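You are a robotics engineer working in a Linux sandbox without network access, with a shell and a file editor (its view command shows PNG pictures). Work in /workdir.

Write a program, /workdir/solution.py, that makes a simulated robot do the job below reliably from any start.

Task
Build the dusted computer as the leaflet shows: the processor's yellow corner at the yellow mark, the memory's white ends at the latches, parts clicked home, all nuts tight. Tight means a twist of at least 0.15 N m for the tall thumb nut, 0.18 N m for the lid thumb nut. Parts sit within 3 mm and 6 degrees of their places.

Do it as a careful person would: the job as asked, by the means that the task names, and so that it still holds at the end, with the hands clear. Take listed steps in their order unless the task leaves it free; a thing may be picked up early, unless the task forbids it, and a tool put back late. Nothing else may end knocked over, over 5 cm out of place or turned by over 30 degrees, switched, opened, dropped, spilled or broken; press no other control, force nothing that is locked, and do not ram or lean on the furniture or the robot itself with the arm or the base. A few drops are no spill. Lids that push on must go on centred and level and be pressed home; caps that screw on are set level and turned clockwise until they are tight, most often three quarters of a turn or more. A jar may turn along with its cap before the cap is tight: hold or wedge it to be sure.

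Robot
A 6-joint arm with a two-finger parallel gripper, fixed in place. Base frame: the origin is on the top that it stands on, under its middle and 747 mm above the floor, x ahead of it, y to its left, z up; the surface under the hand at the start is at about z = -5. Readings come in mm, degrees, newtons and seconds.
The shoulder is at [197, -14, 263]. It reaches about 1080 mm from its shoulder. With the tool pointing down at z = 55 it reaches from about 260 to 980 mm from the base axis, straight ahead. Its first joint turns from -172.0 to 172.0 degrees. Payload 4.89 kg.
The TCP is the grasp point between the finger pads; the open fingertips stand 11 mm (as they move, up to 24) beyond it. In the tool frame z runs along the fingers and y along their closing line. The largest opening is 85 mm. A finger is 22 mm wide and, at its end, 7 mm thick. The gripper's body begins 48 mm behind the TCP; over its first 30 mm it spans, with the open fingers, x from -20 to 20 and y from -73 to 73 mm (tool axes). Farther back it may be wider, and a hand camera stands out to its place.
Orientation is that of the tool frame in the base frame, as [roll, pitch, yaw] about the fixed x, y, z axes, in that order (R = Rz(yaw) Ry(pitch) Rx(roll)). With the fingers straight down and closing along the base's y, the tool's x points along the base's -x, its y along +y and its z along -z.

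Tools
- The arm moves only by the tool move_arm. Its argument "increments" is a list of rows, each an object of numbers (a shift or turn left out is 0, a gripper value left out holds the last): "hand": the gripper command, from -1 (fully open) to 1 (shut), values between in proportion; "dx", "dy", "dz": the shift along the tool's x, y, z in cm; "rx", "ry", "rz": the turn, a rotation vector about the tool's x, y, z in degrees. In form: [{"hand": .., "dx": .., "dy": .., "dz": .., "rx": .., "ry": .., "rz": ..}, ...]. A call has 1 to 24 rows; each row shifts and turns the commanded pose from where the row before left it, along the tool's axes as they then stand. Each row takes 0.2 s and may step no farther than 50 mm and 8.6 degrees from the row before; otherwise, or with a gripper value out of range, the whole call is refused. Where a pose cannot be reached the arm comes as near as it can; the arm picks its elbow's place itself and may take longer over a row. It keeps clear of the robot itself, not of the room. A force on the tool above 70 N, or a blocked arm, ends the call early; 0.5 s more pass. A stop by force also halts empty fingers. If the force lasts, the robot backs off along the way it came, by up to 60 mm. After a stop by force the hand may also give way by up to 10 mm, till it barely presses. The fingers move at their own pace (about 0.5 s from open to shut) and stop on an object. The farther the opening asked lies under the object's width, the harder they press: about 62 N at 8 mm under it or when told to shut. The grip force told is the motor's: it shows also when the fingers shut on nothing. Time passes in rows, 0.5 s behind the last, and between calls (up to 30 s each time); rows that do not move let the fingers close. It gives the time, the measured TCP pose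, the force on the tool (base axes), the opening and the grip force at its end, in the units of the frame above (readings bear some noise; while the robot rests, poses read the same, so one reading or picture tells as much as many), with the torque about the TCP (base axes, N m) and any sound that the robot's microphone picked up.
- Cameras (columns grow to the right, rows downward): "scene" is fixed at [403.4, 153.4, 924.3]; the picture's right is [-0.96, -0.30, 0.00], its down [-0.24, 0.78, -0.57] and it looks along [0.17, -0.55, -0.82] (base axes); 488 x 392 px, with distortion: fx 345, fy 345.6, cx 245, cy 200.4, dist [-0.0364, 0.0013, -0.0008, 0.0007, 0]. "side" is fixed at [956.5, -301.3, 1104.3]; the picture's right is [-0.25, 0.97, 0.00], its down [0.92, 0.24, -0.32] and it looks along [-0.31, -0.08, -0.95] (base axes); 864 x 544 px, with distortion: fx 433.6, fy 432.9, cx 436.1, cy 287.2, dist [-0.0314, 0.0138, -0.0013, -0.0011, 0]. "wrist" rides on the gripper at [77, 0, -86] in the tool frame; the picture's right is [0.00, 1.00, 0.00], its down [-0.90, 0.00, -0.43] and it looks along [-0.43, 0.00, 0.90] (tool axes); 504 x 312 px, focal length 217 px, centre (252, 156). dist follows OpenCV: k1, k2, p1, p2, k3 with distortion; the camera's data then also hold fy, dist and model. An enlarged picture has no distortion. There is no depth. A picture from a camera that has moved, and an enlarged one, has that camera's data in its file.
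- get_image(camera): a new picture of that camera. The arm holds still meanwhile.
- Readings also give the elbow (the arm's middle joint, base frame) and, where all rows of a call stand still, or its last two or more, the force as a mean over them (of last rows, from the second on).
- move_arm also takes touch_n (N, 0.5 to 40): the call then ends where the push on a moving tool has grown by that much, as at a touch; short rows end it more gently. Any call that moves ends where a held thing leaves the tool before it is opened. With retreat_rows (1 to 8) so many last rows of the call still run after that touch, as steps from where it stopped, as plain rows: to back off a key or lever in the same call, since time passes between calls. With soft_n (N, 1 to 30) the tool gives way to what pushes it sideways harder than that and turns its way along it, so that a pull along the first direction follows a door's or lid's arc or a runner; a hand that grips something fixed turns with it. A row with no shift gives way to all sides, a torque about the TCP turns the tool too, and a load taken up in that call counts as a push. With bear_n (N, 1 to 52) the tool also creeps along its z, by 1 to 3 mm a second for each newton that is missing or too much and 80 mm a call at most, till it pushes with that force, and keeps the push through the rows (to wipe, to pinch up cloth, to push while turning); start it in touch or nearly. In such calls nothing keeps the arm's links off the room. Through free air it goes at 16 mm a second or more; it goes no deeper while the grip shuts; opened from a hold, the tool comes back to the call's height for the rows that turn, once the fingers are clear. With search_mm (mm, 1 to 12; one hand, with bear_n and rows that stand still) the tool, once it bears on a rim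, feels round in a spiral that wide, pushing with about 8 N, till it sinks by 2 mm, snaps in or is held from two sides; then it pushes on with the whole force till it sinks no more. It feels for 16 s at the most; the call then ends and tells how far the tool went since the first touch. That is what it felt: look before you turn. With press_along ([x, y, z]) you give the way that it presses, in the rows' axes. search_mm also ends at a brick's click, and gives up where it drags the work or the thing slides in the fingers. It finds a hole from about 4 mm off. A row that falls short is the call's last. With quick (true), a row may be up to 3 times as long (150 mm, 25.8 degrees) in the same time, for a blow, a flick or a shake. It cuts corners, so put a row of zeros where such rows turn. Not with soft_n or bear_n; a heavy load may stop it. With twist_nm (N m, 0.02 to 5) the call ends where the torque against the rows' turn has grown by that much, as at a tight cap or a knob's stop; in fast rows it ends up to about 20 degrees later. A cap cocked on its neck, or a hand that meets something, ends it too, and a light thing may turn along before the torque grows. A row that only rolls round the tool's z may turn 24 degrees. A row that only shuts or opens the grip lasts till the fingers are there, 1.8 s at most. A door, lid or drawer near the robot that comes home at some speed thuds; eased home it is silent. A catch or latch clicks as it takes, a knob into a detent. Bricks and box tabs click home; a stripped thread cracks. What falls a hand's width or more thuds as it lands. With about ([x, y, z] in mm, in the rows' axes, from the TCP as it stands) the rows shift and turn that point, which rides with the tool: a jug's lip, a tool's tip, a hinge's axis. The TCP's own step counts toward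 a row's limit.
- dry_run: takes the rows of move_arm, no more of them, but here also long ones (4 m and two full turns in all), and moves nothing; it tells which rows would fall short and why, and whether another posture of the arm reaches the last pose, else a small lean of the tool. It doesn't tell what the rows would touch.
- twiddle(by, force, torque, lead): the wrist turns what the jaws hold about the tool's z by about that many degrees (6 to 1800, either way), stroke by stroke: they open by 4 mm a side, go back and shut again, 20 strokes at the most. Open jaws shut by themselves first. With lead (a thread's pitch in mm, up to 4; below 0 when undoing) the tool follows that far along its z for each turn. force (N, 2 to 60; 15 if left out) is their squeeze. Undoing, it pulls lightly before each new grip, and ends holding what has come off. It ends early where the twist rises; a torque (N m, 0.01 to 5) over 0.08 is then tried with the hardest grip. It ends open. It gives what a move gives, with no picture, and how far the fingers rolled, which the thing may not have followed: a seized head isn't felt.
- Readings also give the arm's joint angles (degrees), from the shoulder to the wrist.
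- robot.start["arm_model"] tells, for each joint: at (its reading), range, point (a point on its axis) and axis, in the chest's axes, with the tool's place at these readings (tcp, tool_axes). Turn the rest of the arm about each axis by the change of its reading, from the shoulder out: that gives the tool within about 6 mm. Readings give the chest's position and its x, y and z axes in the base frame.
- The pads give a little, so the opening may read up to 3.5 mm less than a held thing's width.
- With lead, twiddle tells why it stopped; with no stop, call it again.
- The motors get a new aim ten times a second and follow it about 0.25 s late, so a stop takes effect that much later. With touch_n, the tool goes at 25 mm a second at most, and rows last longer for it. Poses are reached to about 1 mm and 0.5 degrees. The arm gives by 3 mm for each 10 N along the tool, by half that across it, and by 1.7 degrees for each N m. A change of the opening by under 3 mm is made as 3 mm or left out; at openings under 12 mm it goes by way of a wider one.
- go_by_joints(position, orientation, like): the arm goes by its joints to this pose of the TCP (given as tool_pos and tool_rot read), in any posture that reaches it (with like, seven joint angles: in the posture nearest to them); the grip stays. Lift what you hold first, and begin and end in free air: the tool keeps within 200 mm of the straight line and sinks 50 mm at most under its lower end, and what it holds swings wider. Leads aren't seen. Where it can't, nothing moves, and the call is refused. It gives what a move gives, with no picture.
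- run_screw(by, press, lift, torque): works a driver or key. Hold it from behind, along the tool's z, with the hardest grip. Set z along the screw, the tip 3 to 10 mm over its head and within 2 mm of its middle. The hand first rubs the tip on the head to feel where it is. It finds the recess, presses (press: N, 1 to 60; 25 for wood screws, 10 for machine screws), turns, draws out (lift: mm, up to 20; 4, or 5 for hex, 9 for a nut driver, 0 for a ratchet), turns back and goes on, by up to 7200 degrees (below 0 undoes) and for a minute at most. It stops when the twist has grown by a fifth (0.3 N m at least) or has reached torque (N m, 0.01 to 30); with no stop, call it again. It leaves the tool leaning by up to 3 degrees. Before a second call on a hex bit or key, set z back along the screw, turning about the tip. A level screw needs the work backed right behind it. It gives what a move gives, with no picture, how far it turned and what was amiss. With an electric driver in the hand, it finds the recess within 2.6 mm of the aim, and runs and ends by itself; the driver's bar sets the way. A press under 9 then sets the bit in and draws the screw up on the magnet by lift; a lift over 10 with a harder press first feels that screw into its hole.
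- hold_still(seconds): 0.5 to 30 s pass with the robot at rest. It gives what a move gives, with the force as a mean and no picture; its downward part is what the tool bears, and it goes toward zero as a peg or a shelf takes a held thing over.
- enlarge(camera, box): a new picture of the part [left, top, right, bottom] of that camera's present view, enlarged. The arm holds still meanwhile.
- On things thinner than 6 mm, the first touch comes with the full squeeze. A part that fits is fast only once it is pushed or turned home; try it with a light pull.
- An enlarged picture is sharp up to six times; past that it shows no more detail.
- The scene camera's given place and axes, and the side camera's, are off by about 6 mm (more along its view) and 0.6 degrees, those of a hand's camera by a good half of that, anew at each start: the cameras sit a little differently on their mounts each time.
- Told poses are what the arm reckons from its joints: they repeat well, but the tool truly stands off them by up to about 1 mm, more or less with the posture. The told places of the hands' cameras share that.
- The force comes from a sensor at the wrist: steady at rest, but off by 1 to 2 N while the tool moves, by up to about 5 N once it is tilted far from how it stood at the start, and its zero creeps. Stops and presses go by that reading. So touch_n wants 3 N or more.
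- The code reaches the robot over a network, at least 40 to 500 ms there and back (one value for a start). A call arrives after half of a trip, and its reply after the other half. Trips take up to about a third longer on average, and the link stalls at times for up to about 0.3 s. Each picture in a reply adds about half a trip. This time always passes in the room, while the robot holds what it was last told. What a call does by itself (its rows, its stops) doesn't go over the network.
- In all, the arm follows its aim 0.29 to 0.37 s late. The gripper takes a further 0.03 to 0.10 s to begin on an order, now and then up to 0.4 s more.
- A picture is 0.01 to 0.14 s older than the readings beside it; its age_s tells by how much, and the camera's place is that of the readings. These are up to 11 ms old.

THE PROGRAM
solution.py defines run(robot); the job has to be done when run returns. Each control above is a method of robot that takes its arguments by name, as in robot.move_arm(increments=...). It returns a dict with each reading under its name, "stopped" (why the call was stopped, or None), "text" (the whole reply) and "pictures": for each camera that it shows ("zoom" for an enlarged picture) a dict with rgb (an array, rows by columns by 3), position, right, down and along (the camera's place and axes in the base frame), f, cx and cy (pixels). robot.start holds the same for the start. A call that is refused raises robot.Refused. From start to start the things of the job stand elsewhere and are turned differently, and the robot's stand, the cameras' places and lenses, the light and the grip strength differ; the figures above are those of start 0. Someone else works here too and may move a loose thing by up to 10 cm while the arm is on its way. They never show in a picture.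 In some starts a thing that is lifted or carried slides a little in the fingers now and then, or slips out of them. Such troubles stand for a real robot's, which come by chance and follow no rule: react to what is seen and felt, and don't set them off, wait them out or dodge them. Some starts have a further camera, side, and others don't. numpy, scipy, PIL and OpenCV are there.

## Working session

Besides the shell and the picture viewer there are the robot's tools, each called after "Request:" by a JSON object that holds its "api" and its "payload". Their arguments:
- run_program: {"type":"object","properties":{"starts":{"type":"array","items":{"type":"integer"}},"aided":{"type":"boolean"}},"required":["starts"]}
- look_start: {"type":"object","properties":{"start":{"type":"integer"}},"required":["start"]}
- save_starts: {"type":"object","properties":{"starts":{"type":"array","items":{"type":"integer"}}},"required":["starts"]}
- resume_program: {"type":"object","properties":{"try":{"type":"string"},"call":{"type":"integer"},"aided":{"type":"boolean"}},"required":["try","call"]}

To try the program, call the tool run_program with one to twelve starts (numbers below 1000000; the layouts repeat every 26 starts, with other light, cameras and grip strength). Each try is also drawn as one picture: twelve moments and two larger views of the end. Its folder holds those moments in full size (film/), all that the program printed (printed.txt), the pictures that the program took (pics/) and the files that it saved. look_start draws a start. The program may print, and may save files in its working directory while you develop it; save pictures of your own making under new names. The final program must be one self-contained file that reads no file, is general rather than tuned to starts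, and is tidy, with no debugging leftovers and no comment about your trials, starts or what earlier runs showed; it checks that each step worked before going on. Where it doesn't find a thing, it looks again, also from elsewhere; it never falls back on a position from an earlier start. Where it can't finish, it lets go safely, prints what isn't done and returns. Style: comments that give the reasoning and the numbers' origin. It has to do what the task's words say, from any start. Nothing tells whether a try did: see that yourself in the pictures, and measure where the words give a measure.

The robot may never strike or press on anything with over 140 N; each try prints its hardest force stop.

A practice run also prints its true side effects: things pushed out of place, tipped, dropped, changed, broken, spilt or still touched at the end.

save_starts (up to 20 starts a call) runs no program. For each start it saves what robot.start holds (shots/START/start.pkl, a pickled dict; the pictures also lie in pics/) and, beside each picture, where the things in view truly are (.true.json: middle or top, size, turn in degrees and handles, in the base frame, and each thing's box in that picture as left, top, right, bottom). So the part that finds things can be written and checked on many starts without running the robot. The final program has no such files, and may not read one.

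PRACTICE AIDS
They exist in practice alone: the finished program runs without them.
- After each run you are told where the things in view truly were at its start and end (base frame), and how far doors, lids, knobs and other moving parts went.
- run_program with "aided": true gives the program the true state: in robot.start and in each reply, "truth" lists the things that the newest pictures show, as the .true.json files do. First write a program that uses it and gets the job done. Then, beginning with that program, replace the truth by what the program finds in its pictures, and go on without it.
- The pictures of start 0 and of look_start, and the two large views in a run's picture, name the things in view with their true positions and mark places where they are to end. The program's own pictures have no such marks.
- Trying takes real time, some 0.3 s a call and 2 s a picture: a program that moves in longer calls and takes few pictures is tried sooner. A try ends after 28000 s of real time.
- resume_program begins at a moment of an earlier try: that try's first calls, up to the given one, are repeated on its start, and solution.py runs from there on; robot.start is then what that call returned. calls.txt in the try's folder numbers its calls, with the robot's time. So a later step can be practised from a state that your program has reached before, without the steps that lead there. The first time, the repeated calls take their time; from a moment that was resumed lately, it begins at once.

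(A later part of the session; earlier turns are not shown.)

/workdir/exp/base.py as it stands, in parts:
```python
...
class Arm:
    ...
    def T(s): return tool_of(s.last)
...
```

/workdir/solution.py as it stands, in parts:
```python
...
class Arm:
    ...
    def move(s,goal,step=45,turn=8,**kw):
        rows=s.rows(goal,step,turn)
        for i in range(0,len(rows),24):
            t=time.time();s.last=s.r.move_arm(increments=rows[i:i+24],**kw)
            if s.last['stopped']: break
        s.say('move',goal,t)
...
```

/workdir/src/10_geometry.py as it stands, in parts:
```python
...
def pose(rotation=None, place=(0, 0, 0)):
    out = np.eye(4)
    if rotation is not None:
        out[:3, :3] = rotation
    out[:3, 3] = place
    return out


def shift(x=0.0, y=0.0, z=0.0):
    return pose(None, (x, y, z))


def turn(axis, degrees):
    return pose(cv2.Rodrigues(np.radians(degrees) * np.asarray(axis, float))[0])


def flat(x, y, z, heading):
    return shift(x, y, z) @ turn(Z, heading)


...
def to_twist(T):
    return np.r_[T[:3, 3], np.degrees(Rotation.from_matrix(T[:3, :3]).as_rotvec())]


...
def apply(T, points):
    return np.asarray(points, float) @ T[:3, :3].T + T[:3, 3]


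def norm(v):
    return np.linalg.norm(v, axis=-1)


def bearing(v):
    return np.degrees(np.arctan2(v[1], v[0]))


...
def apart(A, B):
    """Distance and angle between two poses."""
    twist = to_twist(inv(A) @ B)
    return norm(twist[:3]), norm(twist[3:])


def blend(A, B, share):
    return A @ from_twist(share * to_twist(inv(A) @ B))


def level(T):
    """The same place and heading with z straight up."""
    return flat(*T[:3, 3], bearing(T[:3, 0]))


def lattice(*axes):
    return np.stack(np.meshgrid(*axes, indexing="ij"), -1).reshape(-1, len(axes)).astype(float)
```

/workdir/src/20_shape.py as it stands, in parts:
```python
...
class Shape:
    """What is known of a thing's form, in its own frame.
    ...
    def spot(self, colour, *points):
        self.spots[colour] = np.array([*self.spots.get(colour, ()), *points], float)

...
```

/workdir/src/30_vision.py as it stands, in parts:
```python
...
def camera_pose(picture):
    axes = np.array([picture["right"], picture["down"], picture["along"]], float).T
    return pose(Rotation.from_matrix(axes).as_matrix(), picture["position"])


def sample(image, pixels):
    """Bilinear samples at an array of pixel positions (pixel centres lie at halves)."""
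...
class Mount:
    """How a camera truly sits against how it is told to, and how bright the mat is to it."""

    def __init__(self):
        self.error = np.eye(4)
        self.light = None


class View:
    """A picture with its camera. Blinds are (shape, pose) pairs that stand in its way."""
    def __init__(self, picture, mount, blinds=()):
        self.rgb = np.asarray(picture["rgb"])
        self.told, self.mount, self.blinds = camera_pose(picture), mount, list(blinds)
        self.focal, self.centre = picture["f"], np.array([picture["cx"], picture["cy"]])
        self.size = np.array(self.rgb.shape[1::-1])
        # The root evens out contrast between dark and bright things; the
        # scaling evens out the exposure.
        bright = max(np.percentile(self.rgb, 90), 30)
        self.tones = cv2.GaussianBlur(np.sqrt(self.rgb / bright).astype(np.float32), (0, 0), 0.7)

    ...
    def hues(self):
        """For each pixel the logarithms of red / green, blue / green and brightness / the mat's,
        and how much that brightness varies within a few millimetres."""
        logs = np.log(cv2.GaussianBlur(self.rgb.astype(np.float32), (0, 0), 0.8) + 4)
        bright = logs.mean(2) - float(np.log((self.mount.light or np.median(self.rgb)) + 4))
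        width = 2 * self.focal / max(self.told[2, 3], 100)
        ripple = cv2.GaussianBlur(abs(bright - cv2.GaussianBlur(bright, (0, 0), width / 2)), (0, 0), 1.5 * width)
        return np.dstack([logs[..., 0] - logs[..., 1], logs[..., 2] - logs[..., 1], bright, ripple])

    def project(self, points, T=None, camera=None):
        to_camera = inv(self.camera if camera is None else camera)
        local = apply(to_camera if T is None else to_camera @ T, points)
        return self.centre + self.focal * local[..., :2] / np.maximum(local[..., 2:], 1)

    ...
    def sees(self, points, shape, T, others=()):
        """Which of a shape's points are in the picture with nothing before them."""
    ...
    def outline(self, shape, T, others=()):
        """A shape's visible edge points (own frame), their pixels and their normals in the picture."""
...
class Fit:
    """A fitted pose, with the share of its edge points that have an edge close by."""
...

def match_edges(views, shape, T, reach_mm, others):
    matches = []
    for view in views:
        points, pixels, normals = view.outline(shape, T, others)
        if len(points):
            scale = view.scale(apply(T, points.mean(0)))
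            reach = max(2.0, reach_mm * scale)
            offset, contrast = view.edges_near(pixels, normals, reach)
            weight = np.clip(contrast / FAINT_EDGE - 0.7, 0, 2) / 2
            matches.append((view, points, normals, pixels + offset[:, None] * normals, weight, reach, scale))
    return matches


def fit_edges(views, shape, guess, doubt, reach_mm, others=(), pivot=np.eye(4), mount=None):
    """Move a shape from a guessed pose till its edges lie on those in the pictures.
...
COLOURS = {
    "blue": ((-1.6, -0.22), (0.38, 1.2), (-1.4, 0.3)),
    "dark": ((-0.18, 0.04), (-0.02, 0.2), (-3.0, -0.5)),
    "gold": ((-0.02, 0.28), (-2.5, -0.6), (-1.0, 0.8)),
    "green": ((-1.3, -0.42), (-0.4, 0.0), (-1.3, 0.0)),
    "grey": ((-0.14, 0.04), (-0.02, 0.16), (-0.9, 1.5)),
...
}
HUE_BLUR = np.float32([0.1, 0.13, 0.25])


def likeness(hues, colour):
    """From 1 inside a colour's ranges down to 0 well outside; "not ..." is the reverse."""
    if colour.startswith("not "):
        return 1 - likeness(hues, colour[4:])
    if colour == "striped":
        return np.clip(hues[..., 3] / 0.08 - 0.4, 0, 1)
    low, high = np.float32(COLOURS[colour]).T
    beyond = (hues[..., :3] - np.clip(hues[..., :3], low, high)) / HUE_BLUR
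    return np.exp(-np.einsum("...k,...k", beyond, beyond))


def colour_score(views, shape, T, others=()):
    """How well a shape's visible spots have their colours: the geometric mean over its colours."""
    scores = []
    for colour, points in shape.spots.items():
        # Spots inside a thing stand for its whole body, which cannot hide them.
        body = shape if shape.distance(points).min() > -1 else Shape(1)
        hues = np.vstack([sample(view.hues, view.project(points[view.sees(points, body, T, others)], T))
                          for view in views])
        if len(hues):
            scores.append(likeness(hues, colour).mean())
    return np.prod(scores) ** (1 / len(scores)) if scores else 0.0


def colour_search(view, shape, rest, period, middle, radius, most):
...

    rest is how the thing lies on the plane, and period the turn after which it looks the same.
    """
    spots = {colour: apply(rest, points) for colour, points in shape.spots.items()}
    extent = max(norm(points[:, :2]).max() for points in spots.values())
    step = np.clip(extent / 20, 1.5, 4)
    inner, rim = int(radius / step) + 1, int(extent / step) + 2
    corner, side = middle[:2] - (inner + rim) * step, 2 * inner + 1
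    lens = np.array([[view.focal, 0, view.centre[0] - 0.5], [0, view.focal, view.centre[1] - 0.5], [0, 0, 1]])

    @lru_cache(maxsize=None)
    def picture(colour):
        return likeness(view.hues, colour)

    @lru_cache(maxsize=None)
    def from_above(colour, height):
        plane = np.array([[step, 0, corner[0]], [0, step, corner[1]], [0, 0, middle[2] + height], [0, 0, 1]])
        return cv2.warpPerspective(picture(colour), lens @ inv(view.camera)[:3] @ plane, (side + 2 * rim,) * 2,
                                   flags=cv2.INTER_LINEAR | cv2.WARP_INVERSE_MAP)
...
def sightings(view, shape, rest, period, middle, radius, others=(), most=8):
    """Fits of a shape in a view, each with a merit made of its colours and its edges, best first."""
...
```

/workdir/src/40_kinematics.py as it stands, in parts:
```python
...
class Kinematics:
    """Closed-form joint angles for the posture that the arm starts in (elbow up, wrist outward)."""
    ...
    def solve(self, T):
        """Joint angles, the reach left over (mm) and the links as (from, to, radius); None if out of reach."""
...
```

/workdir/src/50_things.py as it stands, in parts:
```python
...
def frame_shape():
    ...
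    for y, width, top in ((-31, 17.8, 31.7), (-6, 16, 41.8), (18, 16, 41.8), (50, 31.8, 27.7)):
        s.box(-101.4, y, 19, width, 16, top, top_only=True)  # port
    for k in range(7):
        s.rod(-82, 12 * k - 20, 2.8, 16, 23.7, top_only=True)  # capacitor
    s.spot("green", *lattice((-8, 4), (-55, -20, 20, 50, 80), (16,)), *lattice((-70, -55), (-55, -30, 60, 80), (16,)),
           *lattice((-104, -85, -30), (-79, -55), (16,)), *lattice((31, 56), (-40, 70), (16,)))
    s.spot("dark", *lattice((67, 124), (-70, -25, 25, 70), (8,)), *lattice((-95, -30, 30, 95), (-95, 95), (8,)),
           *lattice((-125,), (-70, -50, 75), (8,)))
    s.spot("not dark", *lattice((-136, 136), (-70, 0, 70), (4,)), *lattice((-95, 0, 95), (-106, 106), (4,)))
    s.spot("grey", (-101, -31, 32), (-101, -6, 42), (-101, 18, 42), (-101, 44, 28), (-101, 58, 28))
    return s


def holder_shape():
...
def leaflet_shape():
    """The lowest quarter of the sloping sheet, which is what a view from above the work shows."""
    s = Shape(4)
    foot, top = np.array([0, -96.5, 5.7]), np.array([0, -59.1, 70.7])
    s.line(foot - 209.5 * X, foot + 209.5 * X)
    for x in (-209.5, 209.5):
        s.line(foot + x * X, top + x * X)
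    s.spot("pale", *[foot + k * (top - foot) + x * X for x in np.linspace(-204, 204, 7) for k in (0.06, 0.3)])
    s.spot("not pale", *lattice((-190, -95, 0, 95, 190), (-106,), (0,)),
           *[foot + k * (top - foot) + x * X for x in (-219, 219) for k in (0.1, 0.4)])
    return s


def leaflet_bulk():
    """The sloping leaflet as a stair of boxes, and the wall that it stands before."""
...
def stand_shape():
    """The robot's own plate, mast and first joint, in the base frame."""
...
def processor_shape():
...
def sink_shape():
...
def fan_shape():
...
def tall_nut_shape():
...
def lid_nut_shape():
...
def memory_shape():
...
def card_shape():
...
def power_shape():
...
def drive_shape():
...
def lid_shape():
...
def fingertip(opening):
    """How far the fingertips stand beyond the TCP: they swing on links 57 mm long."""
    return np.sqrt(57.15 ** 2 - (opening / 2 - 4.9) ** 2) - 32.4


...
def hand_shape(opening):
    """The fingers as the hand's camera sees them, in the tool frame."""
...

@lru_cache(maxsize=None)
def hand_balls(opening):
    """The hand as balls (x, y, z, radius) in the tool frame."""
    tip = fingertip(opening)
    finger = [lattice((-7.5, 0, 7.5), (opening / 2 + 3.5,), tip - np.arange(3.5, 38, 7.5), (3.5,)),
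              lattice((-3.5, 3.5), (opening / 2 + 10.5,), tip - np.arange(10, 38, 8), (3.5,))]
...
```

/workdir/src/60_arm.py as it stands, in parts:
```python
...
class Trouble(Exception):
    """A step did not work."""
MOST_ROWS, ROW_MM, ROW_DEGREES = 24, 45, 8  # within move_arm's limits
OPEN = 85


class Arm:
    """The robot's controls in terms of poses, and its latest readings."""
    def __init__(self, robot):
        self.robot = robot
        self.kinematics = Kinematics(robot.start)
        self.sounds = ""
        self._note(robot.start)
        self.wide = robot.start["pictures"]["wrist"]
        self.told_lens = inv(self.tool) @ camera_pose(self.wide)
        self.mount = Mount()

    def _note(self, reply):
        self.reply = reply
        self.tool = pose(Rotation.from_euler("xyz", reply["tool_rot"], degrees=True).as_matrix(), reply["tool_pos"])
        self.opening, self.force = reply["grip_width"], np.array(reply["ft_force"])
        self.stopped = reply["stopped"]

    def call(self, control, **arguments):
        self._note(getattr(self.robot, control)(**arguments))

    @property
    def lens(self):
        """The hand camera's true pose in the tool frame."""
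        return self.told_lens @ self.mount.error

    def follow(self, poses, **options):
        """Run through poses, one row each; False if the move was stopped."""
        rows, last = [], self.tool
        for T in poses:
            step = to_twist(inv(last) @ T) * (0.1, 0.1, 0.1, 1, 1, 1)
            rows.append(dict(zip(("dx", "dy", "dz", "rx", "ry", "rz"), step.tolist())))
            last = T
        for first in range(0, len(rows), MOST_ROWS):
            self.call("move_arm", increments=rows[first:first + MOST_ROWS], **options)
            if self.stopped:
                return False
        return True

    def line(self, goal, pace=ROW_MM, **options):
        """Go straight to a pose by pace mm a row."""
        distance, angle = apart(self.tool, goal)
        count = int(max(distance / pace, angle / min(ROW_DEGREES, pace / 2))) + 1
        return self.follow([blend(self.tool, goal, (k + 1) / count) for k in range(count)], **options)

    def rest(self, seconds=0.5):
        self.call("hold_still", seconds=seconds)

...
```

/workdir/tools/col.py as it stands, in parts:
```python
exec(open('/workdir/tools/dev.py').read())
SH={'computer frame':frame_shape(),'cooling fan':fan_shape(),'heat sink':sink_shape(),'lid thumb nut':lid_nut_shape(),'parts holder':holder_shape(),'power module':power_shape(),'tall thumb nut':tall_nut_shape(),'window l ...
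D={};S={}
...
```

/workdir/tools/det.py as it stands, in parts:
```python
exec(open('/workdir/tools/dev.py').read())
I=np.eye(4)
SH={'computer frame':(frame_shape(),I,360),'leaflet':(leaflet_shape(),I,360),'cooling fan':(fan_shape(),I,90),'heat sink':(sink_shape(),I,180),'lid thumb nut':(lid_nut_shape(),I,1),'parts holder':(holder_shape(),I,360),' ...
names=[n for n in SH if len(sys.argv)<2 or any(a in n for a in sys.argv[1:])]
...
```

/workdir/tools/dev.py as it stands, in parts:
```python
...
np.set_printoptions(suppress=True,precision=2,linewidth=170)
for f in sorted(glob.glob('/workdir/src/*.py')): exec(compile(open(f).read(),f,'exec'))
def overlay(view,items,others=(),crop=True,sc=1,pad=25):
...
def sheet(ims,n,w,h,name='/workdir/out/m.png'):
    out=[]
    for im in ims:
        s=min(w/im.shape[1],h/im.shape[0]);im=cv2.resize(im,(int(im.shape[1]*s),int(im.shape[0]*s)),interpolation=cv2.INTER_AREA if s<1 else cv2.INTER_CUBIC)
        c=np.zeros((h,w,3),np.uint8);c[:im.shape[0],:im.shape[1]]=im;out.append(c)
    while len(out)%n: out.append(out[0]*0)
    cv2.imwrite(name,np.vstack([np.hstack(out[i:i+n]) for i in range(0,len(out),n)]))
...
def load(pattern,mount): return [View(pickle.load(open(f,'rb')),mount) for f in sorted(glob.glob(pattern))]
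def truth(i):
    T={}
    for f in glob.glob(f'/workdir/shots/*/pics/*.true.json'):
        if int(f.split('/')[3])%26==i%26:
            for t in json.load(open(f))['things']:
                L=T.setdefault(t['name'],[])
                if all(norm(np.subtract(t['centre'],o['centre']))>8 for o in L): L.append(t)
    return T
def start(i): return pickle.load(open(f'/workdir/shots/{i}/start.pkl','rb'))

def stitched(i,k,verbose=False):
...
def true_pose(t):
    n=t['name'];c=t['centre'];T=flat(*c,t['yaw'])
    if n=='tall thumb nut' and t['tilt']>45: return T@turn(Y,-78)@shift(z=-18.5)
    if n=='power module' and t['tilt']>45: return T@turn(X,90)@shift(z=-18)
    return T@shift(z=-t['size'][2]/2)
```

```bash
cd /workdir && python3 - <<'E'
p='src/30_vision.py';s=open(p).read()
s=s.replace('''and how bright the mat is to it."""''','''and the mat's colour in its pictures."""''').replace("self.light = None","self.mat = None")
s=s.replace('''        bright = logs.mean(2) - float(np.log((self.mount.light or np.median(self.rgb)) + 4))
''','''        bright = logs.mean(2) - self.mat.mean()
''')
s=s.replace('''        # The root evens out contrast''','''        self.mat = np.log(np.float32(np.median(self.rgb, (0, 1)) if mount.mat is None else mount.mat) + 4)
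        # The root evens out contrast''')
a=s.index('def likeness');b=s.index('def colour_score')
s=s[:a]+s[b:]
s=s.replace('''    def project(self, points''','''    def likeness(self, colour, points=None):
        """How like a colour the picture is, at points or all over, from 0 to 1; "not ..." is the reverse."""
        if colour.startswith("not "):
            return 1 - self.likeness(colour[4:], points)
        hues = self.hues if points is None else sample(self.hues, self.project(points))
        if colour == "striped":
            return np.clip(hues[..., 3] / 0.08 - 0.4, 0, 1)
        if colour == "mat":
            beyond = (hues[..., :3] - (self.mat[[0, 2, 1]] - self.mat[1])) ** 2 / MAT_RANGE ** 2
        else:
            low, high = np.float32(COLOURS[colour]).T
            beyond = (hues[..., :3] - np.clip(hues[..., :3], low, high)) / HUE_BLUR
        return np.exp(-np.einsum("...k,...k", beyond, beyond))

    def project(self, points''',1)
s=s.replace('HUE_BLUR = np.float32([0.1, 0.13, 0.25])\n','HUE_BLUR = np.float32([0.1, 0.13, 0.25])\nMAT_RANGE = np.float32([0.09, 0.09, 0.55])\n')
s=s.replace('''        hues = np.vstack([sample(view.hues, view.project(points[view.sees(points, body, T, others)], T))
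                          for view in views])
        if len(hues):
            scores.append(likeness(hues, colour).mean())
''','''        seen = np.concatenate([view.likeness(colour, apply(T, points[view.sees(points, body, T, others)]))
                               for view in views])
        if len(seen):
            scores.append(seen.mean())
''')
s=s.replace('''    @lru_cache(maxsize=None)
    def picture(colour):
        return likeness(view.hues, colour)

''','''    picture = lru_cache(maxsize=None)(view.likeness)

''').replace("[0, 0, 1]])\n\n    picture","[0, 0, 1]])\n    picture")
open(p,'w').write(s)
p='src/50_things.py';s=open(p).read()
a=s.index('    s.spot("pale", *[foot');b=s.index('    return s',a)
s=s[:a]+'''    margin = [foot + k * (top - foot) + x * X for x in np.linspace(-204, 204, 7) for k in (0.06, 0.3)]
    s.spot("grey", *margin)
    s.spot("not mat", *margin)
    s.spot("mat", *lattice((-190, -95, 0, 95, 190), (-108,), (0,)), *lattice((-222, 222), (-104, -96, -88), (0,)))
'''+s[b:]
open(p,'w').write(s)
p='src/40_kinematics.py';s=open(p).read()
s=s.rstrip()+'''

    def tool_at(self, joints):
        swing, shoulder, _, elbow, wrist, splay, roll = np.radians(joints)
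        out, across = np.array([np.cos(swing), np.sin(swing), 0]), np.array([-np.sin(swing), np.cos(swing), 0])

        def ray(angle):
            return np.sin(angle) * out + np.cos(angle) * Z

        pitch = shoulder + elbow - wrist
        link = ray(pitch + np.pi / 2)
        tool_z = np.cos(splay) * across - np.sin(splay) * ray(pitch)
        tool_x = -np.cos(roll) * link - np.sin(roll) * np.cross(tool_z, link)
        tcp = (self.root + self.upper_arm * ray(shoulder) + self.forearm * ray(shoulder + elbow)
               + self.sideways * across + self.wrist * link + self.hand * tool_z)
        return pose(np.array([tool_x, np.cross(tool_z, tool_x), tool_z]).T, tcp)


'''
open(p,'w').write(s)
E
cat > /tmp/a.py <<'E'
exec(open('/workdir/tools/dev.py').read())
K=Kinematics(start(0));T=flat(700,-200,100,50)@turn(X,180)@turn(Y,30);print(apart(K.tool_at(K.solve(T)[0]),T),K.low,K.high)
t=time.time();[K.solve(T) for _ in range(100)];print((time.time()-t)*10,'ms')
ims=[];s=leaflet_shape();H=holder_shape();FS=frame_shape()
for i in (1,3,6,8,11,17,18,20,24,25):
  o=[];m=Mount();F=true_pose(truth(i)['computer frame'][0]);P=[stitched(i,k) for k in range(3)]
  v=View(P[2],m);m.mat=np.median(sample(v.rgb,v.project(FS.spots['not dark']*1.12,F)),0)
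  V=[View(p,m) for p in P];h=max((f for v in V for f in sightings(v,H,np.eye(4),360,F[:3,3],600)),key=lambda f:f.merit)
  for v in V:
    fits=sightings(v,s,np.eye(4),360,F[:3,3],600,[(H,h.T),(FS,F)])
    o+=['%.2f(%d,%d,%d)'%(f.merit,*f.T[:2,3],bearing(f.T[:3,0])) for f in fits[:1]]
  ims.append(np.repeat((V[2].likeness('mat')*255).astype(np.uint8)[...,None],3,2))
  print(i,[(t['centre'],t['yaw']) for t in truth(i).get('leaflet',[])],*o)
sheet(ims,3,500,207)
E
python3 /tmp/a.py; python3 -c "
import pickle;print(pickle.load(open('/workdir/shots/0/start.pkl','rb'))['text'][:600])"; tail -3 runs/006_start0/calls.txt
```

```text
(np.float64(2.360884497795176e-13), np.float64(1.256401724740769e-14)) [-170.  -95.    0.    2.  -66. -170. -175.] [170. 112.   0. 164. 273. 170. 175.]
0.07156848907470703 ms
1 [] 0.60(836,-528,177) 0.27(509,-384,90) 0.41(730,-174,177)
3 [([640.0, -615.0, 124.0], 171.0)] 0.97(636,-614,170) 0.48(534,-528,-112) 0.99(638,-614,170)
6 [] 0.97(873,-437,-177) 0.20(756,-309,-82) 0.97(881,-434,-177)
8 [] 0.39(143,377,-169) 0.90(-19,448,95) 0.43(284,277,100)
11 [] 0.98(465,-705,140) 0.40(517,-407,-47) 0.54(769,-674,137)
17 [] 0.98(743,-469,171) 0.43(612,-452,171) 0.98(745,-468,171)
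18 [] 0.98(779,-575,-175) 0.36(589,-343,-175) 0.54(914,-314,171)
20 [([688.0, -393.0, 128.0], -169.0)] 0.69(879,-485,117) 0.97(692,-393,-168) 0.43(824,-362,-168)
24 [] 0.11(413,-428,-113) 0.39(337,-484,-167) 0.14(392,-571,94)
25 [] 0.98(874,-399,-173) 0.65(759,-533,-87) 0.98(876,-403,-173)
time: 0.0
tool_pos: [152.0, -406.7, 306.4]
tool_rot: [-180.0, 0.0, 180.0]
ft_force: [0.0, 0.0, 0.0]
ft_torque: [0.0, 0.0, 0.0]
grip_width: 85.2
grasp_force: 0.0
joint angles: [-96.0, -10.0, 0.0, 119.9, 109.8, 90.0, -96.0]
elbow: [75.1, 72.9, 682.1]
chest position: [0.0, -0.0, 263.2]
chest axes: [[1.0, 0.0, 0.0], [0.0, 1.0, 0.0], [0.0, 0.0, 1.0]]
42 52.7 s move_arm
43 53.0 s enlarge
44 53.4 s get_image
```

View /workdir/out/m.png

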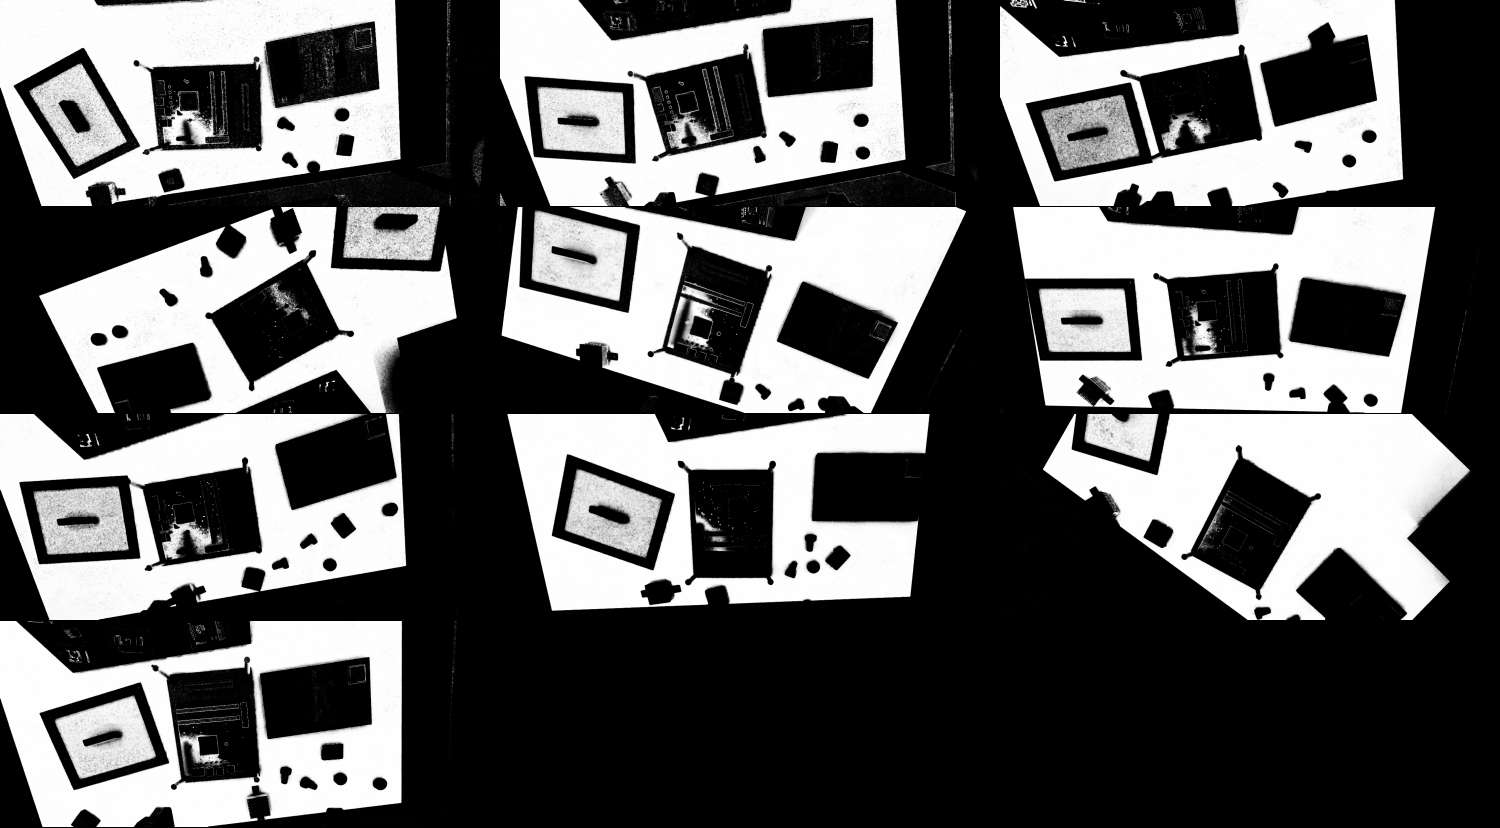

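```bash
cd /workdir && python3 - <<'E'
p='src/60_arm.py';s=open(p).read()
a=s.index('    def rest(self')
s=s[:a]+'''    def settle(self, goal, **options):
        """Take up the half millimetre that the joints' friction leaves of a move."""
        for _ in range(4):
            self.call("hold_still", seconds=0.5)
            distance, angle = apart(self.tool, goal)
            if distance < 0.2 and angle < 0.15 or not self.line(goal, **options):
                break

    def jaws(self, opening):
        self.call("move_arm", increments=[{"hand": float(np.clip(1 - 2 * opening / OPEN, -1, 1))}])

    def picture(self, zoom=1, corner=(0, 0), tiles=(1, 1)):
        """A view from the hand's camera, put together from enlarged tiles that begin at a corner."""
        whole = picture = self.robot.get_image(camera="wrist")["pictures"]["wrist"]
        if zoom > 1:
            width, height = self.size
            rgb = np.zeros((tiles[1] * height, tiles[0] * width, 3), np.uint8)
            for i, j in np.ndindex(*tiles):
                box = np.r_[corner, corner] + np.array([i, j, i + 1, j + 1]) * np.r_[self.size, self.size] // zoom
                tile = self.robot.enlarge(camera="wrist", box=box.tolist())["pictures"]["zoom"]
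                # Each tile has its own exposure; the whole picture tells how to even that out.
                gain = whole["rgb"][box[1]:box[3], box[0]:box[2]].mean() / max(tile["rgb"].mean(), 1)
                rgb[j * height:, i * width:][:height, :width] = np.clip(gain * tile["rgb"] + 0.5, 0, 255)
                if i == j == 0:
                    picture = dict(tile, rgb=rgb)
        # The arm still creeps when a move reports, so the picture tells its pose better.
        self.tool = camera_pose(picture) @ inv(self.told_lens)
        return View(picture, self.mount, [(hand_shape(self.opening), self.tool)])

    def close_up(self, points, most_tiles=4):
        """The most enlarged view that shows the points in so many tiles."""
        local = apply(inv(self.tool @ self.lens), points)
        pixels = np.clip(self.size / 2 + self.focal * local[:, :2] / np.maximum(local[:, 2:], 1), 0, self.size)
        for zoom in (6, 4, 3, 2, 1):
            tile = self.size // zoom
            tiles = np.clip(np.ceil(np.ptp(pixels, axis=0) / tile), 1, zoom).astype(int)
            if tiles.prod() <= most_tiles:
                corner = np.clip((pixels.min(0) + pixels.max(0) - tiles * tile) / 2, 0, self.size - tiles * tile)
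                return self.picture(zoom, corner.astype(int), tiles)

    def panorama(self):
        return self.picture(3, tiles=(3, 3))


'''
s=s.replace('''        self._note(robot.start)
        self.wide = robot.start["pictures"]["wrist"]
        self.told_lens = inv(self.tool) @ camera_pose(self.wide)
''','''        self.call("hold_still", seconds=0.5)
        picture = robot.get_image(camera="wrist")["pictures"]["wrist"]
        self.size, self.focal = np.array(picture["rgb"].shape[1::-1]), picture["f"]
        self.told_lens = inv(self.tool) @ camera_pose(picture)
''')
s=s.replace("angle / min(ROW_DEGREES, pace / 2)","angle / min(ROW_DEGREES, pace / 2)")
open(p,'w').write(s)
E
cat > src/55_kit.py <<'E'
# --------------------------------------------------------------------- kit

OPEN = 85  # the jaws' widest opening
UPRIGHT = np.eye(4)


class Grip:
    """A way to hold a part: the fingertips' place in its frame, the camera's side and the tool's lean."""

    def __init__(self, width, tip, heading, lean=0, spare=12, cost=0, rest=UPRIGHT):
        self.pads = inv(rest) @ flat(*tip, heading) @ turn(X, 180) @ turn(Y, lean)
        self.T = self.pads @ shift(z=-fingertip(width))
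        self.width, self.opening, self.cost = width, min(width + spare, OPEN), cost + abs(lean)


def both_ways(width, tip, heading, leans=(0,), **more):
    return [Grip(width, tip, heading + half_turn, lean, **more) for half_turn in (0, 180) for lean in leans]


class Thing:
    """Something on the table; T is its pose, None while that is not known.

    period is the turn about its z after which it is the same, and rests are the ways in which it can lie.
    """

    def __init__(self, name, shape, period=360, rests=(UPRIGHT,), bulk=None):
        self.name, self.shape, self.period, self.rests, self.bulk = name, shape, period, rests, bulk or shape
        self.T = None

    def corners(self, margin=0.0):
        """The corners of a box round it, in its own frame."""
        return lattice(*zip(self.shape.points.min(0) - margin, self.shape.points.max(0) + margin))

    @property
    def middle(self):
        return apply(self.T, self.corners().mean(0))


class Part(Thing):
    """A thing to build in. seat is its pose in the frame, and it begins to go in at depth above that.

    It is built in by one of its grips. If it lies so that none of them can be had,
    it is first put elsewhere by one of its fetching grips. berth is its pose in the holder.
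    """

    def __init__(self, name, shape, seat, depth, grips, fetching=(), berth=None, **more):
        super().__init__(name, shape, **more)
        self.seat, self.depth, self.grips, self.fetching, self.berth = seat, depth, grips, fetching, berth
        self.built = False


ANY_TURN = 1  # the period of a round thing
NUT_ON_ITS_SIDE = shift(z=10.7) @ turn(Y, -78) @ shift(z=-18.5)  # on the rims of its head and its foot
POWER_ON_ITS_SIDE = shift(z=5) @ turn(X, 90) @ shift(z=-18)
LEANS = (0, *range(8, 57, 4), *range(-8, -41, -4))


def all_round(width, tip_height):
    return [Grip(width, (0, 0, tip_height), heading) for heading in range(0, 360, 20)]


def processor():
    # By its metal cap, since the socket's guides stand higher than its green board.
    return Part("processor", processor_shape(), shift(-40, 18, 20.9), 3.1,
                both_ways(32.8, (0, 0, 2.6), 0) + both_ways(32.8, (0, 0, 2.6), 90), berth=shift(90, 40, 25))


def heat_sink():
    return Part("heat sink", sink_shape(), shift(-40, 18, 25.6), 17, both_ways(51.8, (0, 0, 10), 90),
                both_ways(51.8, (0, 0, 11), 90, LEANS, spare=24), period=180)


def tall_nut(y):
    return Part("tall nut", tall_nut_shape(), shift(-40, y, 28.5), 14.1, all_round(24.9, 27.5),
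                [Grip(24.9, (-9.5, 0, 9), 0, 39, rest=NUT_ON_ITS_SIDE),
                 Grip(24.9, (-9.5, 0, 9), 180, -39, rest=NUT_ON_ITS_SIDE)],
                period=ANY_TURN, rests=(NUT_ON_ITS_SIDE, UPRIGHT))


def fan():
    return Part("fan", fan_shape(), shift(-40, 18, 49.7), 5,
                both_ways(49.9, (0, 0, 3), 0) + both_ways(49.9, (0, 0, 3), 90), period=90)


def memory(x, berth_x):
    return Part("memory stick", memory_shape(), shift(x, 12, 17), 7.5, both_ways(6.9, (0, 0, 22), 90, spare=7),
                berth=shift(berth_x, 0, 3))


def network_card():
    return Part("network card", card_shape(), shift(-60, -70, 17), 7.5, both_ways(4.9, (0, 0, 35), 0),
                berth=flat(30, 0, 3, -90))


def power_module():
    return Part("power module", power_shape(), shift(22, -75, 17), 10, both_ways(48, (0, 0, 21), 90, spare=8),
                [Grip(48, (0, -4, 9.3), 90, 45, rest=POWER_ON_ITS_SIDE),
                 Grip(48, (0, -4, 9.3), 270, -45, rest=POWER_ON_ITS_SIDE)],
                period=180, rests=(POWER_ON_ITS_SIDE, UPRIGHT))


def drive():
    return Part("drive", drive_shape(), shift(94, 0, 10), 22, both_ways(7, (0, 0, 52), 90),
                berth=shift(-20, 0, 3), period=180)


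def lid():
    return Part("lid", lid_shape(), shift(z=90), 14, both_ways(15, (0, 0, 14), 0, LEANS), period=180)


def lid_nut(side):
    return Part("lid nut", lid_nut_shape(), shift(120 * side, 90 * side, 94), 10, all_round(28, 4), period=ANY_TURN)


E
cat > src/70_bench.py <<'E'
# ------------------------------------------------------------------- bench

TRAVEL_MARGIN = 20  # mm that the arm keeps from everything on its way


class Bench:
    """Where things are, and how the arm gets about among them."""

    def __init__(self, arm, parts):
        self.arm, self.parts = arm, parts
        self.frame = Thing("frame", frame_shape())
        self.holder = Thing("holder", holder_shape())
        self.leaflet = Thing("leaflet", leaflet_shape(), bulk=leaflet_bulk())
        self.stand = Thing("stand", stand_shape())
        self.stand.T = np.eye(4)
        self.height = -5.0  # of the mat, as the task tells it, till it has been measured
        self.held, self.in_hand = None, None

    def obstacles(self, *without):
        things = (self.frame, self.holder, self.leaflet, self.stand, *self.parts)
        return [(t.bulk, t.T) for t in things if t.T is not None and t is not self.held and t not in without]

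    def clearance(self, tool, opening, obstacles, load=None):
        """The least gap between the robot, with a load's points (tool frame), and the table or the obstacles."""
        solution = self.arm.kinematics.solve(tool)
        if solution is None or solution[1] < 3:
            return -np.inf
        balls = hand_balls(round(opening))
        if load is not None:
            balls = np.vstack([balls, np.c_[load, np.zeros(len(load))]])
        # The links are known less well than the hand, so they count as 10 mm thicker.
        links = [np.c_[np.linspace(a, b, 2 + int(norm(b - a) / 40)), np.full(2 + int(norm(b - a) / 40), radius + 10)]
                 for a, b, radius in solution[2][1:]]
        balls = np.vstack([np.c_[apply(tool, balls[:, :3]), balls[:, 3]], *links])
        gaps = balls[:, 2] - self.height
        for shape, T in obstacles:
            gaps = np.minimum(gaps, shape.distance(apply(inv(T), balls[:, :3])))
        return (gaps - balls[:, 3]).min()

    def is_free(self, tool, margin=TRAVEL_MARGIN):
        load = apply(self.in_hand, self.held.shape.points[::5]) if self.held else None
        return self.clearance(tool, self.arm.opening, self.obstacles(), load) > margin

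    def free_above(self, tool):
        for rise in range(0, 200, 10):
            if self.is_free(shift(z=rise) @ tool, TRAVEL_MARGIN + 5):
                return shift(z=rise) @ tool
        return tool

    def route(self, start, goal):
        """Rows from one free pose to another: straight in the joints, with the shoulder raised as need be."""
        kinematics = self.arm.kinematics
        ends = [kinematics.solve(T) for T in (start, goal)]
        if None in ends:
            return None
        first, last = ends[0][0], ends[1][0]
        raising = np.array([0, -1, 0, 0, -1, 0, 0])  # the wrist keeps the tool's lean
        for up, down in sorted(itertools.product((0, 8, 16, 26, 40), repeat=2), key=sum):
            rows = []
            for a, b in itertools.pairwise((first, first + up * raising, last + down * raising, last)):
                for count in itertools.count(int(abs(b - a).max() / ROW_DEGREES + 0.999)):
                    leg = [kinematics.tool_at(joints) for joints in np.linspace(a, b, count + 1)]
                    if all(np.less(apart(*pair), (ROW_MM, ROW_DEGREES)).all() for pair in itertools.pairwise(leg)):
                        break
                rows += leg[1:]
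            if all(self.is_free(T) for T in rows):
                return rows
        return None

    def travel(self, goal):
        """Up into free air, across, and down to a pose."""
        start, end = self.free_above(self.arm.tool), self.free_above(goal)
        rows = self.route(start, end)
        if rows is None:
            raise Trouble("there is no free way for the arm")
        if not self.arm.follow(straight(self.arm.tool, start, 25) + rows + straight(end, goal, 20)):
            raise Trouble(f"the arm was stopped on its way ({self.arm.stopped})")

    def effort(self, tool):
        """The largest turn of a joint on the way to a pose."""
        here, there = self.arm.kinematics.solve(self.arm.tool), self.arm.kinematics.solve(tool)
        return abs(here[0] - there[0]).max() if here and there else np.inf


E
cat > src/75_eyes.py <<'E'
# -------------------------------------------------------------------- eyes

SURE, LIKELY = 0.7, 0.5  # merits of a sighting; look-alikes reach about 0.5
SURVEY_HEIGHT = 540  # of the camera: the whole mat is in view and the hand is well above the leaflet


class Eyes:
    """Finding things with the cameras."""

    def __init__(self, bench):
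        self.bench, self.arm = bench, bench.arm
        self.panoramas = []

    def tool_for(self, eye, heading, lean):
        """The tool pose that puts the camera at a place; at a lean of 25 it looks straight down."""
        return flat(*eye, heading) @ turn(X, 180) @ turn(Y, lean) @ shift(*-self.arm.lens[:3, 3])

    def sightings(self, thing, view, middle, radius, most=6):
        """A thing's fits in a view, in each of its rests on the plane through a middle."""
        others = self.bench.obstacles(thing)
        fits = [fit for rest in thing.rests
                for fit in sightings(view, thing.shape, rest, thing.period if rest is UPRIGHT else 360,
                                     middle, radius, others, most)]
        twins = [t.middle for t in self.bench.parts if t is not thing and t.name == thing.name and t.T is not None]
        return [fit for fit in fits if all(norm(apply(fit.T, thing.corners().mean(0)) - twin) > 15 for twin in twins)]

    def surveys(self, places):
        """Panoramas from high above each place, looking four ways."""
        root = self.arm.kinematics.root[:2]
        for place in places:
            way = place[:2] - root
            eye = (*(root + way * np.clip(norm(way), 480, 620) / norm(way)), SURVEY_HEIGHT)
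            tools = [self.tool_for(eye, bearing(way) + heading, 20) for heading in (20, 100, 190, 280)]
            tools = [tool for tool in tools if self.bench.is_free(tool)]
            while tools:
                tools.sort(key=self.bench.effort)
                self.bench.travel(tools.pop(0))
                self.panoramas = self.panoramas[-5:] + [self.arm.panorama()]
                DEV.keep("survey", self.panoramas[-1:])
                yield self.panoramas[-1]

    def find(self, things, views):
        """Go through views till all the things have been seen for sure; else make do with likely sightings."""
        best = {thing: Fit(None, 0, 0) for thing in things}
        for thing in things:
            thing.T = None
        for view in views:
            for thing in things:
                if thing.T is None:
                    middle = (*self.bench.frame.T[:2, 3], self.bench.height)
                    best[thing] = best_of([best[thing], *self.sightings(thing, view, middle, 680)])
                    if best[thing].merit > SURE + 0.1 * (thing is self.bench.leaflet):
                        thing.T = best[thing].T
            if all(thing.T is not None for thing in things):
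                break
        for thing in things:
            if best[thing].merit > LIKELY:
                thing.T = best[thing].T
            DEV.seen("find", thing, best[thing])

    def find_frame(self):
        """The fixed cameras tell roughly where the frame is; the hand's camera makes sure."""
        frame, hints = self.bench.frame, []
        middle = (*self.arm.kinematics.root[:2], self.bench.height)
        self.arm.line(shift(z=SURVEY_HEIGHT - 110 - self.arm.tool[2, 3]) @ self.arm.tool)
        for camera in self.arm.robot.start["pictures"]:
            view = View(self.arm.robot.get_image(camera=camera)["pictures"][camera], Mount())
            hints += self.sightings(frame, view, middle, 950)[:1]
        places = [fit.T[:3, 3] for fit in sorted(hints, key=lambda fit: -fit.merit) if fit.merit > 0.1]
        DEV.log("hints", [(fit.merit, fit.T[:2, 3]) for fit in hints])
        for view in self.surveys(places + [self.arm.tool[:3, 3]]):
            fit = best_of(self.sightings(frame, view, middle, 950))
            if fit.merit > LIKELY - 0.1:
                frame.T = fit_edges([view], frame.shape, fit.T, (8, 8, 12, 0.3, 0.3, 2), 4).T
                self.bench.height = frame.T[2, 3]
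                beside = view.project(1.12 * frame.shape.spots["not dark"], frame.T)
                self.arm.mount.mat = np.median(sample(view.rgb, beside), axis=0)
                DEV.seen("find", frame, fit)
                return
        raise Trouble("the frame is nowhere to be seen")

    def calibrate(self):
        """Fit the camera's mounting error and the frame's pose to views of the frame from all sides."""
        bench, frame, views = self.bench, self.bench.frame, []
        outward = bearing(frame.T[:3, 3] - self.arm.kinematics.root)
        for heading, lean in ((320, 25), (280, -5), (220, 45), (180, 0), (100, 40), (80, 0), (30, 5)):
            for distance, share in itertools.product((290, 350, 420), (1, 0.5, 0)):
                tool = self.tool_for(frame.T[:3, 3], outward + heading, 15 + share * (lean - 15))
                tool = shift(*-distance * (tool @ self.arm.lens @ turn(X, 8))[:3, 2]) @ tool
                if bench.is_free(tool, 2 * TRAVEL_MARGIN):
                    bench.travel(tool)
                    views.append(self.arm.close_up(apply(frame.T, frame.corners(8))))
                    break
        fit = fit_edges(views, frame.shape, level(frame.T), (10, 10, 10, 0.05, 0.05, 2), 9, mount=self.arm.mount)
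        DEV.keep("calib", views)
        DEV.seen("calib", frame, fit, len(views), to_twist(self.arm.mount.error))
        if fit.support < 0.6 or len(views) < 4:
            raise Trouble("the views of the frame do not agree")
        frame.T, bench.height = level(fit.T), fit.T[2, 3]

    def lookouts(self):
        """Places from above which the table can be searched."""
        frame, holder = self.bench.frame, self.bench.holder
        yield frame.T[:3, 3]
        if holder.T is not None:
            yield holder.T[:3, 3]
            yield 2 * frame.T[:3, 3] - holder.T[:3, 3]

    def get_bearings(self):
        """Find everything on the table."""
        bench = self.bench
        self.find_frame()
        self.panoramas = []
        views = self.surveys(self.lookouts())
        fixtures = [bench.holder, bench.leaflet]
        self.find(fixtures, views)
        for thing in fixtures:
            if thing.T is None:
                raise Trouble(f"the {thing.name} is nowhere to be seen")
        self.calibrate()
        self.find(fixtures + [part for part in bench.parts if part.berth is None],
                  itertools.chain(self.panoramas, views))
        for part in bench.parts:
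            if part.berth is not None:
                part.T = level(bench.holder.T) @ part.berth


E
python3 - <<'E'
p='/workdir/src/60_arm.py';s=open(p).read()
s=s.replace("OPEN = 85\n",'''

def straight(start, goal, pace):
    """Poses along a straight line, pace mm apart."""
    distance, angle = apart(start, goal)
    count = int(np.ceil(max(distance / pace, angle / min(ROW_DEGREES, pace / 2)) - 1e-6))
    return [blend(start, goal, (k + 1) / count) for k in range(count)]
''')
a=s.index('        distance, angle = apart(self.tool, goal)\n        count');b=s.index('\n    def settle')
s=s[:a]+'        return self.follow(straight(self.tool, goal, pace), **options)\n'+s[b:]
s=s.replace('''        self._note(getattr(self.robot, control)(**arguments))
''','''        self._note(getattr(self.robot, control)(**arguments))
        DEV.call(self, control, arguments)
''')
open(p,'w').write(s)
p='/workdir/src/30_vision.py';s=open(p).read()
s=s.replace('''def match_edges''','''def best_of(fits):
    return max(fits, key=lambda fit: fit.merit, default=Fit(None, 0.0, 0))


def match_edges''')
open(p,'w').write(s)
E
cat > tools/devtail.py <<'E'

import pickle, time, traceback, base64, zlib
np.set_printoptions(suppress=True, precision=2, linewidth=250, legacy='1.25')
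class Dev:
    NAMES={'frame':'computer frame','holder':'parts holder','tall nut':'tall thumb nut','fan':'cooling fan','drive':'solid state drive','lid':'window lid','lid nut':'lid thumb nut'}
    def __init__(s): s.f=None;s.n=0;s.k=0;s.truth={};s.t0=time.time();s.t=0;s.bench=None
    def wrap(s,robot):
        s.f=open('log.txt','w')
        class R:
            start=robot.start;Refused=robot.Refused
            def __getattr__(_,name):
                def f(**kw):
                    s.n+=1;r=getattr(robot,name)(**kw);s.take(r);return r
                return f
        s.take(robot.start);return R()
    def take(s,r):
        D={}
        for t in r.get('truth') or []: D.setdefault(t['name'],[]).append(t)
        s.truth.update(D)
    def fmt(s,x):
        if isinstance(x,(float,np.floating)): return '%.2f'%x
        if isinstance(x,np.ndarray) and x.shape==(4,4):
            e=Rotation.from_matrix(x[:3,:3]).as_euler('xyz',degrees=True);return '<%.1f %.1f %.1f|%.1f %.1f %.1f>'%(*x[:3,3],*e)
        if isinstance(x,(list,tuple,np.ndarray)): return '['+' '.join(s.fmt(v) for v in x)+']'
        return str(x)
    def log(s,*a):
        if s.f: print('%d'%s.n,*map(s.fmt,a),file=s.f,flush=True)
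    def call(s,arm,control,kw):
        r=arm.reply;o={k:v for k,v in kw.items() if k!='increments'}
        known=('time','tool_pos','tool_rot','ft_force','ft_torque','grip_width','grasp_force','joint angles','elbow','chest')
        extra=[l for l in r['text'].split('\n') if l and not l.startswith(known)]
        b=s.bench;rel=inv(b.frame.T)@arm.tool@(b.in_hand if b.held else np.eye(4)) if b and b.frame.T is not None else arm.tool
        s.log('  .',control[:5],len(kw.get('increments',())),*['%s=%s'%(k,s.fmt(v)) for k,v in o.items()],'t%d'%r['time'],rel,'F',r['ft_force'],'w',r['grip_width'],r['grasp_force'],*extra)
    def keep(s,name,views,items=(),others=()):
        s.k+=1
        pickle.dump(dict(views=[dict(jpg=cv2.imencode('.jpg',v.rgb,[1,96,cv2.IMWRITE_JPEG_SAMPLING_FACTOR,0x111111])[1],told=v.told,f=v.focal,c=v.centre,blinds=[(b.solids,T) for b,T in v.blinds]) for v in views],error=views[0].mount.error,mat=views[0].mount.mat,items=[(t.name,T) for t,T in items],others=[(b.solids,T) for b,T in others]),open('v%04d_%s.pkl'%(s.n,name.replace(' ','')),'wb'))
    def seen(s,what,thing,fit,*a):
        e=''
        L=s.truth.get(s.NAMES.get(thing.name,thing.name))
        if L and fit.T is not None:
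            m=apply(fit.T,(0,0,L[0]['size'][2]/2));t=min(L,key=lambda t:norm(m-t['centre']));e='err '+s.fmt(m-t['centre'])
        s.log(what,thing.name,fit.T,'sup',fit.support,fit.count,'merit',fit.merit,e,*a)
    def mark(s,label,builder):
        b=builder.bench;a=b.arm
        st=dict(n=s.n,error=a.mount.error,mat=a.mount.mat,lens=a.told_lens,height=b.height,T=[t.T for t in (b.frame,b.holder,b.leaflet,*b.parts)],built=[p.built for p in b.parts],free=getattr(b,'mat',None))
        pickle.dump(st,open('state%04d.pkl'%s.n,'wb'));s.log('=====',label,'real %d'%(time.time()-s.t0))
    def restore(s,builder):
        s.bench=b=builder.bench;a=b.arm
        if not STATE: return False
        st=pickle.loads(zlib.decompress(base64.b64decode(STATE)));s.n+=st['n']
        a.mount.error,a.mount.mat,a.told_lens,b.height,b.mat=st['error'],st['mat'],st['lens'],st['height'],st['free']
        for t,T in zip((b.frame,b.holder,b.leaflet,*b.parts),st['T']): t.T=T
        for p,x in zip(b.parts,st['built']): p.built=x
        return True
DEV=Dev()
_run=run
def run(robot):
    try: _run(DEV.wrap(robot))
    except Exception: DEV.log(traceback.format_exc());print(traceback.format_exc()[-700:])
    DEV.log('end real',time.time()-DEV.t0)
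E
cat > tools/build.py <<'E'
"build.py [final] [state.pkl] [extra.py]"
import sys,glob,re,base64,zlib
s='\n\n\n'.join(open(f).read().strip('\n') for f in sorted(glob.glob('/workdir/src/*.py')))+'\n'
if 'final' in sys.argv:
    s=''.join(l for l in s.splitlines(True) if not l.lstrip().startswith('DEV.'))
    s=s.replace('DEV.restore(self) or ','')
    assert 'DEV' not in s
else:
    st=[a for a in sys.argv if a.endswith('.pkl')]
    for a in sys.argv[1:]:
        if a.endswith('.py'): s+='\n'+open(a).read()
    s+='\nSTATE=%r\n'%(base64.b64encode(zlib.compress(open(st[0],'rb').read())) if st else None)+open('/workdir/tools/devtail.py').read()
compile(s,'solution.py','exec');open('/workdir/solution.py','w').write(s);print(len(s.splitlines()),'lines')
E
cat >> tools/dev.py <<'E'
def kept(f):
    d=pickle.load(open(f,'rb'));m=Mount();m.error=d['error'];m.mat=d['mat'];V=[]
    def sh(sol): s=Shape(1);s.solids=sol;return s
    for v in d['views']:
        T=v['told'];V.append(View(dict(rgb=cv2.imdecode(v['jpg'],1),position=T[:3,3],right=T[:3,0],down=T[:3,1],along=T[:3,2],f=v['f'],cx=v['c'][0],cy=v['c'][1]),m,[(sh(b),T) for b,T in v['blinds']]))
    return V,[(SHAPES[n](),T) for n,T in d['items']],[(sh(b),T) for b,T in d['others']]
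SHAPES={'frame':frame_shape,'holder':holder_shape,'leaflet':leaflet_shape,'processor':processor_shape,'heat sink':sink_shape,'tall nut':tall_nut_shape,'fan':fan_shape,'memory stick':memory_shape,'network card':card_shape,'power module':power_shape,'drive':drive_shape,'lid':lid_shape,'lid nut':lid_nut_shape}
E
cat > tools/v.py <<'E'
"v.py ncols w h [raw] files: overlays of kept views"
exec(open('/workdir/tools/dev.py').read())
ims=[];raw='raw' in sys.argv
for f in sys.argv[4:]:
    if f=='raw': continue
    V,items,others=kept(f)
    for v in V[-1:] if items else V:
        sc=min(int(sys.argv[2])/v.size[0],int(sys.argv[3])/v.size[1])
        im=v.rgb[...,::-1];im=(255*np.clip(im/max(60,np.percentile(im,99.5)),0,1)**.8).astype(np.uint8)
        im=cv2.resize(im,None,fx=sc,fy=sc,interpolation=cv2.INTER_AREA if sc<1 else cv2.INTER_CUBIC)
        for k,(s,T) in enumerate([] if raw else items):
            for x,y in v.outline(s,T,others+items[:k]+items[k+1:])[1]*sc-.5: cv2.circle(im,(int(x*16),int(y*16)),10,((255,0,255),(0,255,255),(255,255,0))[k%3],-1,cv2.LINE_AA,4)
        cv2.putText(im,f.split('start')[-1][:-4],(4,14),0,0.45,(0,255,255),1);ims.append(im)
sheet(ims,*map(int,sys.argv[1:4]))
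E
cat > exp/e5.py <<'E'
def run(robot):
    arm=Arm(robot);parts=[processor(),heat_sink(),tall_nut(-26),tall_nut(62),fan(),memory(18,-104),memory(44,-64),network_card(),power_module(),drive(),lid(),lid_nut(1),lid_nut(-1)]
    b=Bench(arm,parts);DEV.bench=b;e=Eyes(b);e.get_bearings();DEV.mark('surveyed',e)
    # touch test on the holder's top with several openings
    for w in (0,33,52):
        arm.jaws(w);T=b.holder.T@Grip(w,(62,-45,16),0).T
        if not b.is_free(shift(z=100)@T): T=T@turn(Z,180)
        b.travel(shift(z=6)@T);arm.settle(shift(z=6)@T)
        arm.line(shift(z=-4)@T,0.5,touch_n=3);arm.call('hold_still',seconds=.5)
        DEV.log('touch',w,arm.opening,arm.tool[2,3]-b.height-16,fingertip(arm.opening),arm.force)
        arm.line(shift(z=10)@T)
    b.travel(shift(z=120)@T)
E
python3 tools/build.py exp/e5.py
```

```text
1273 lines
```

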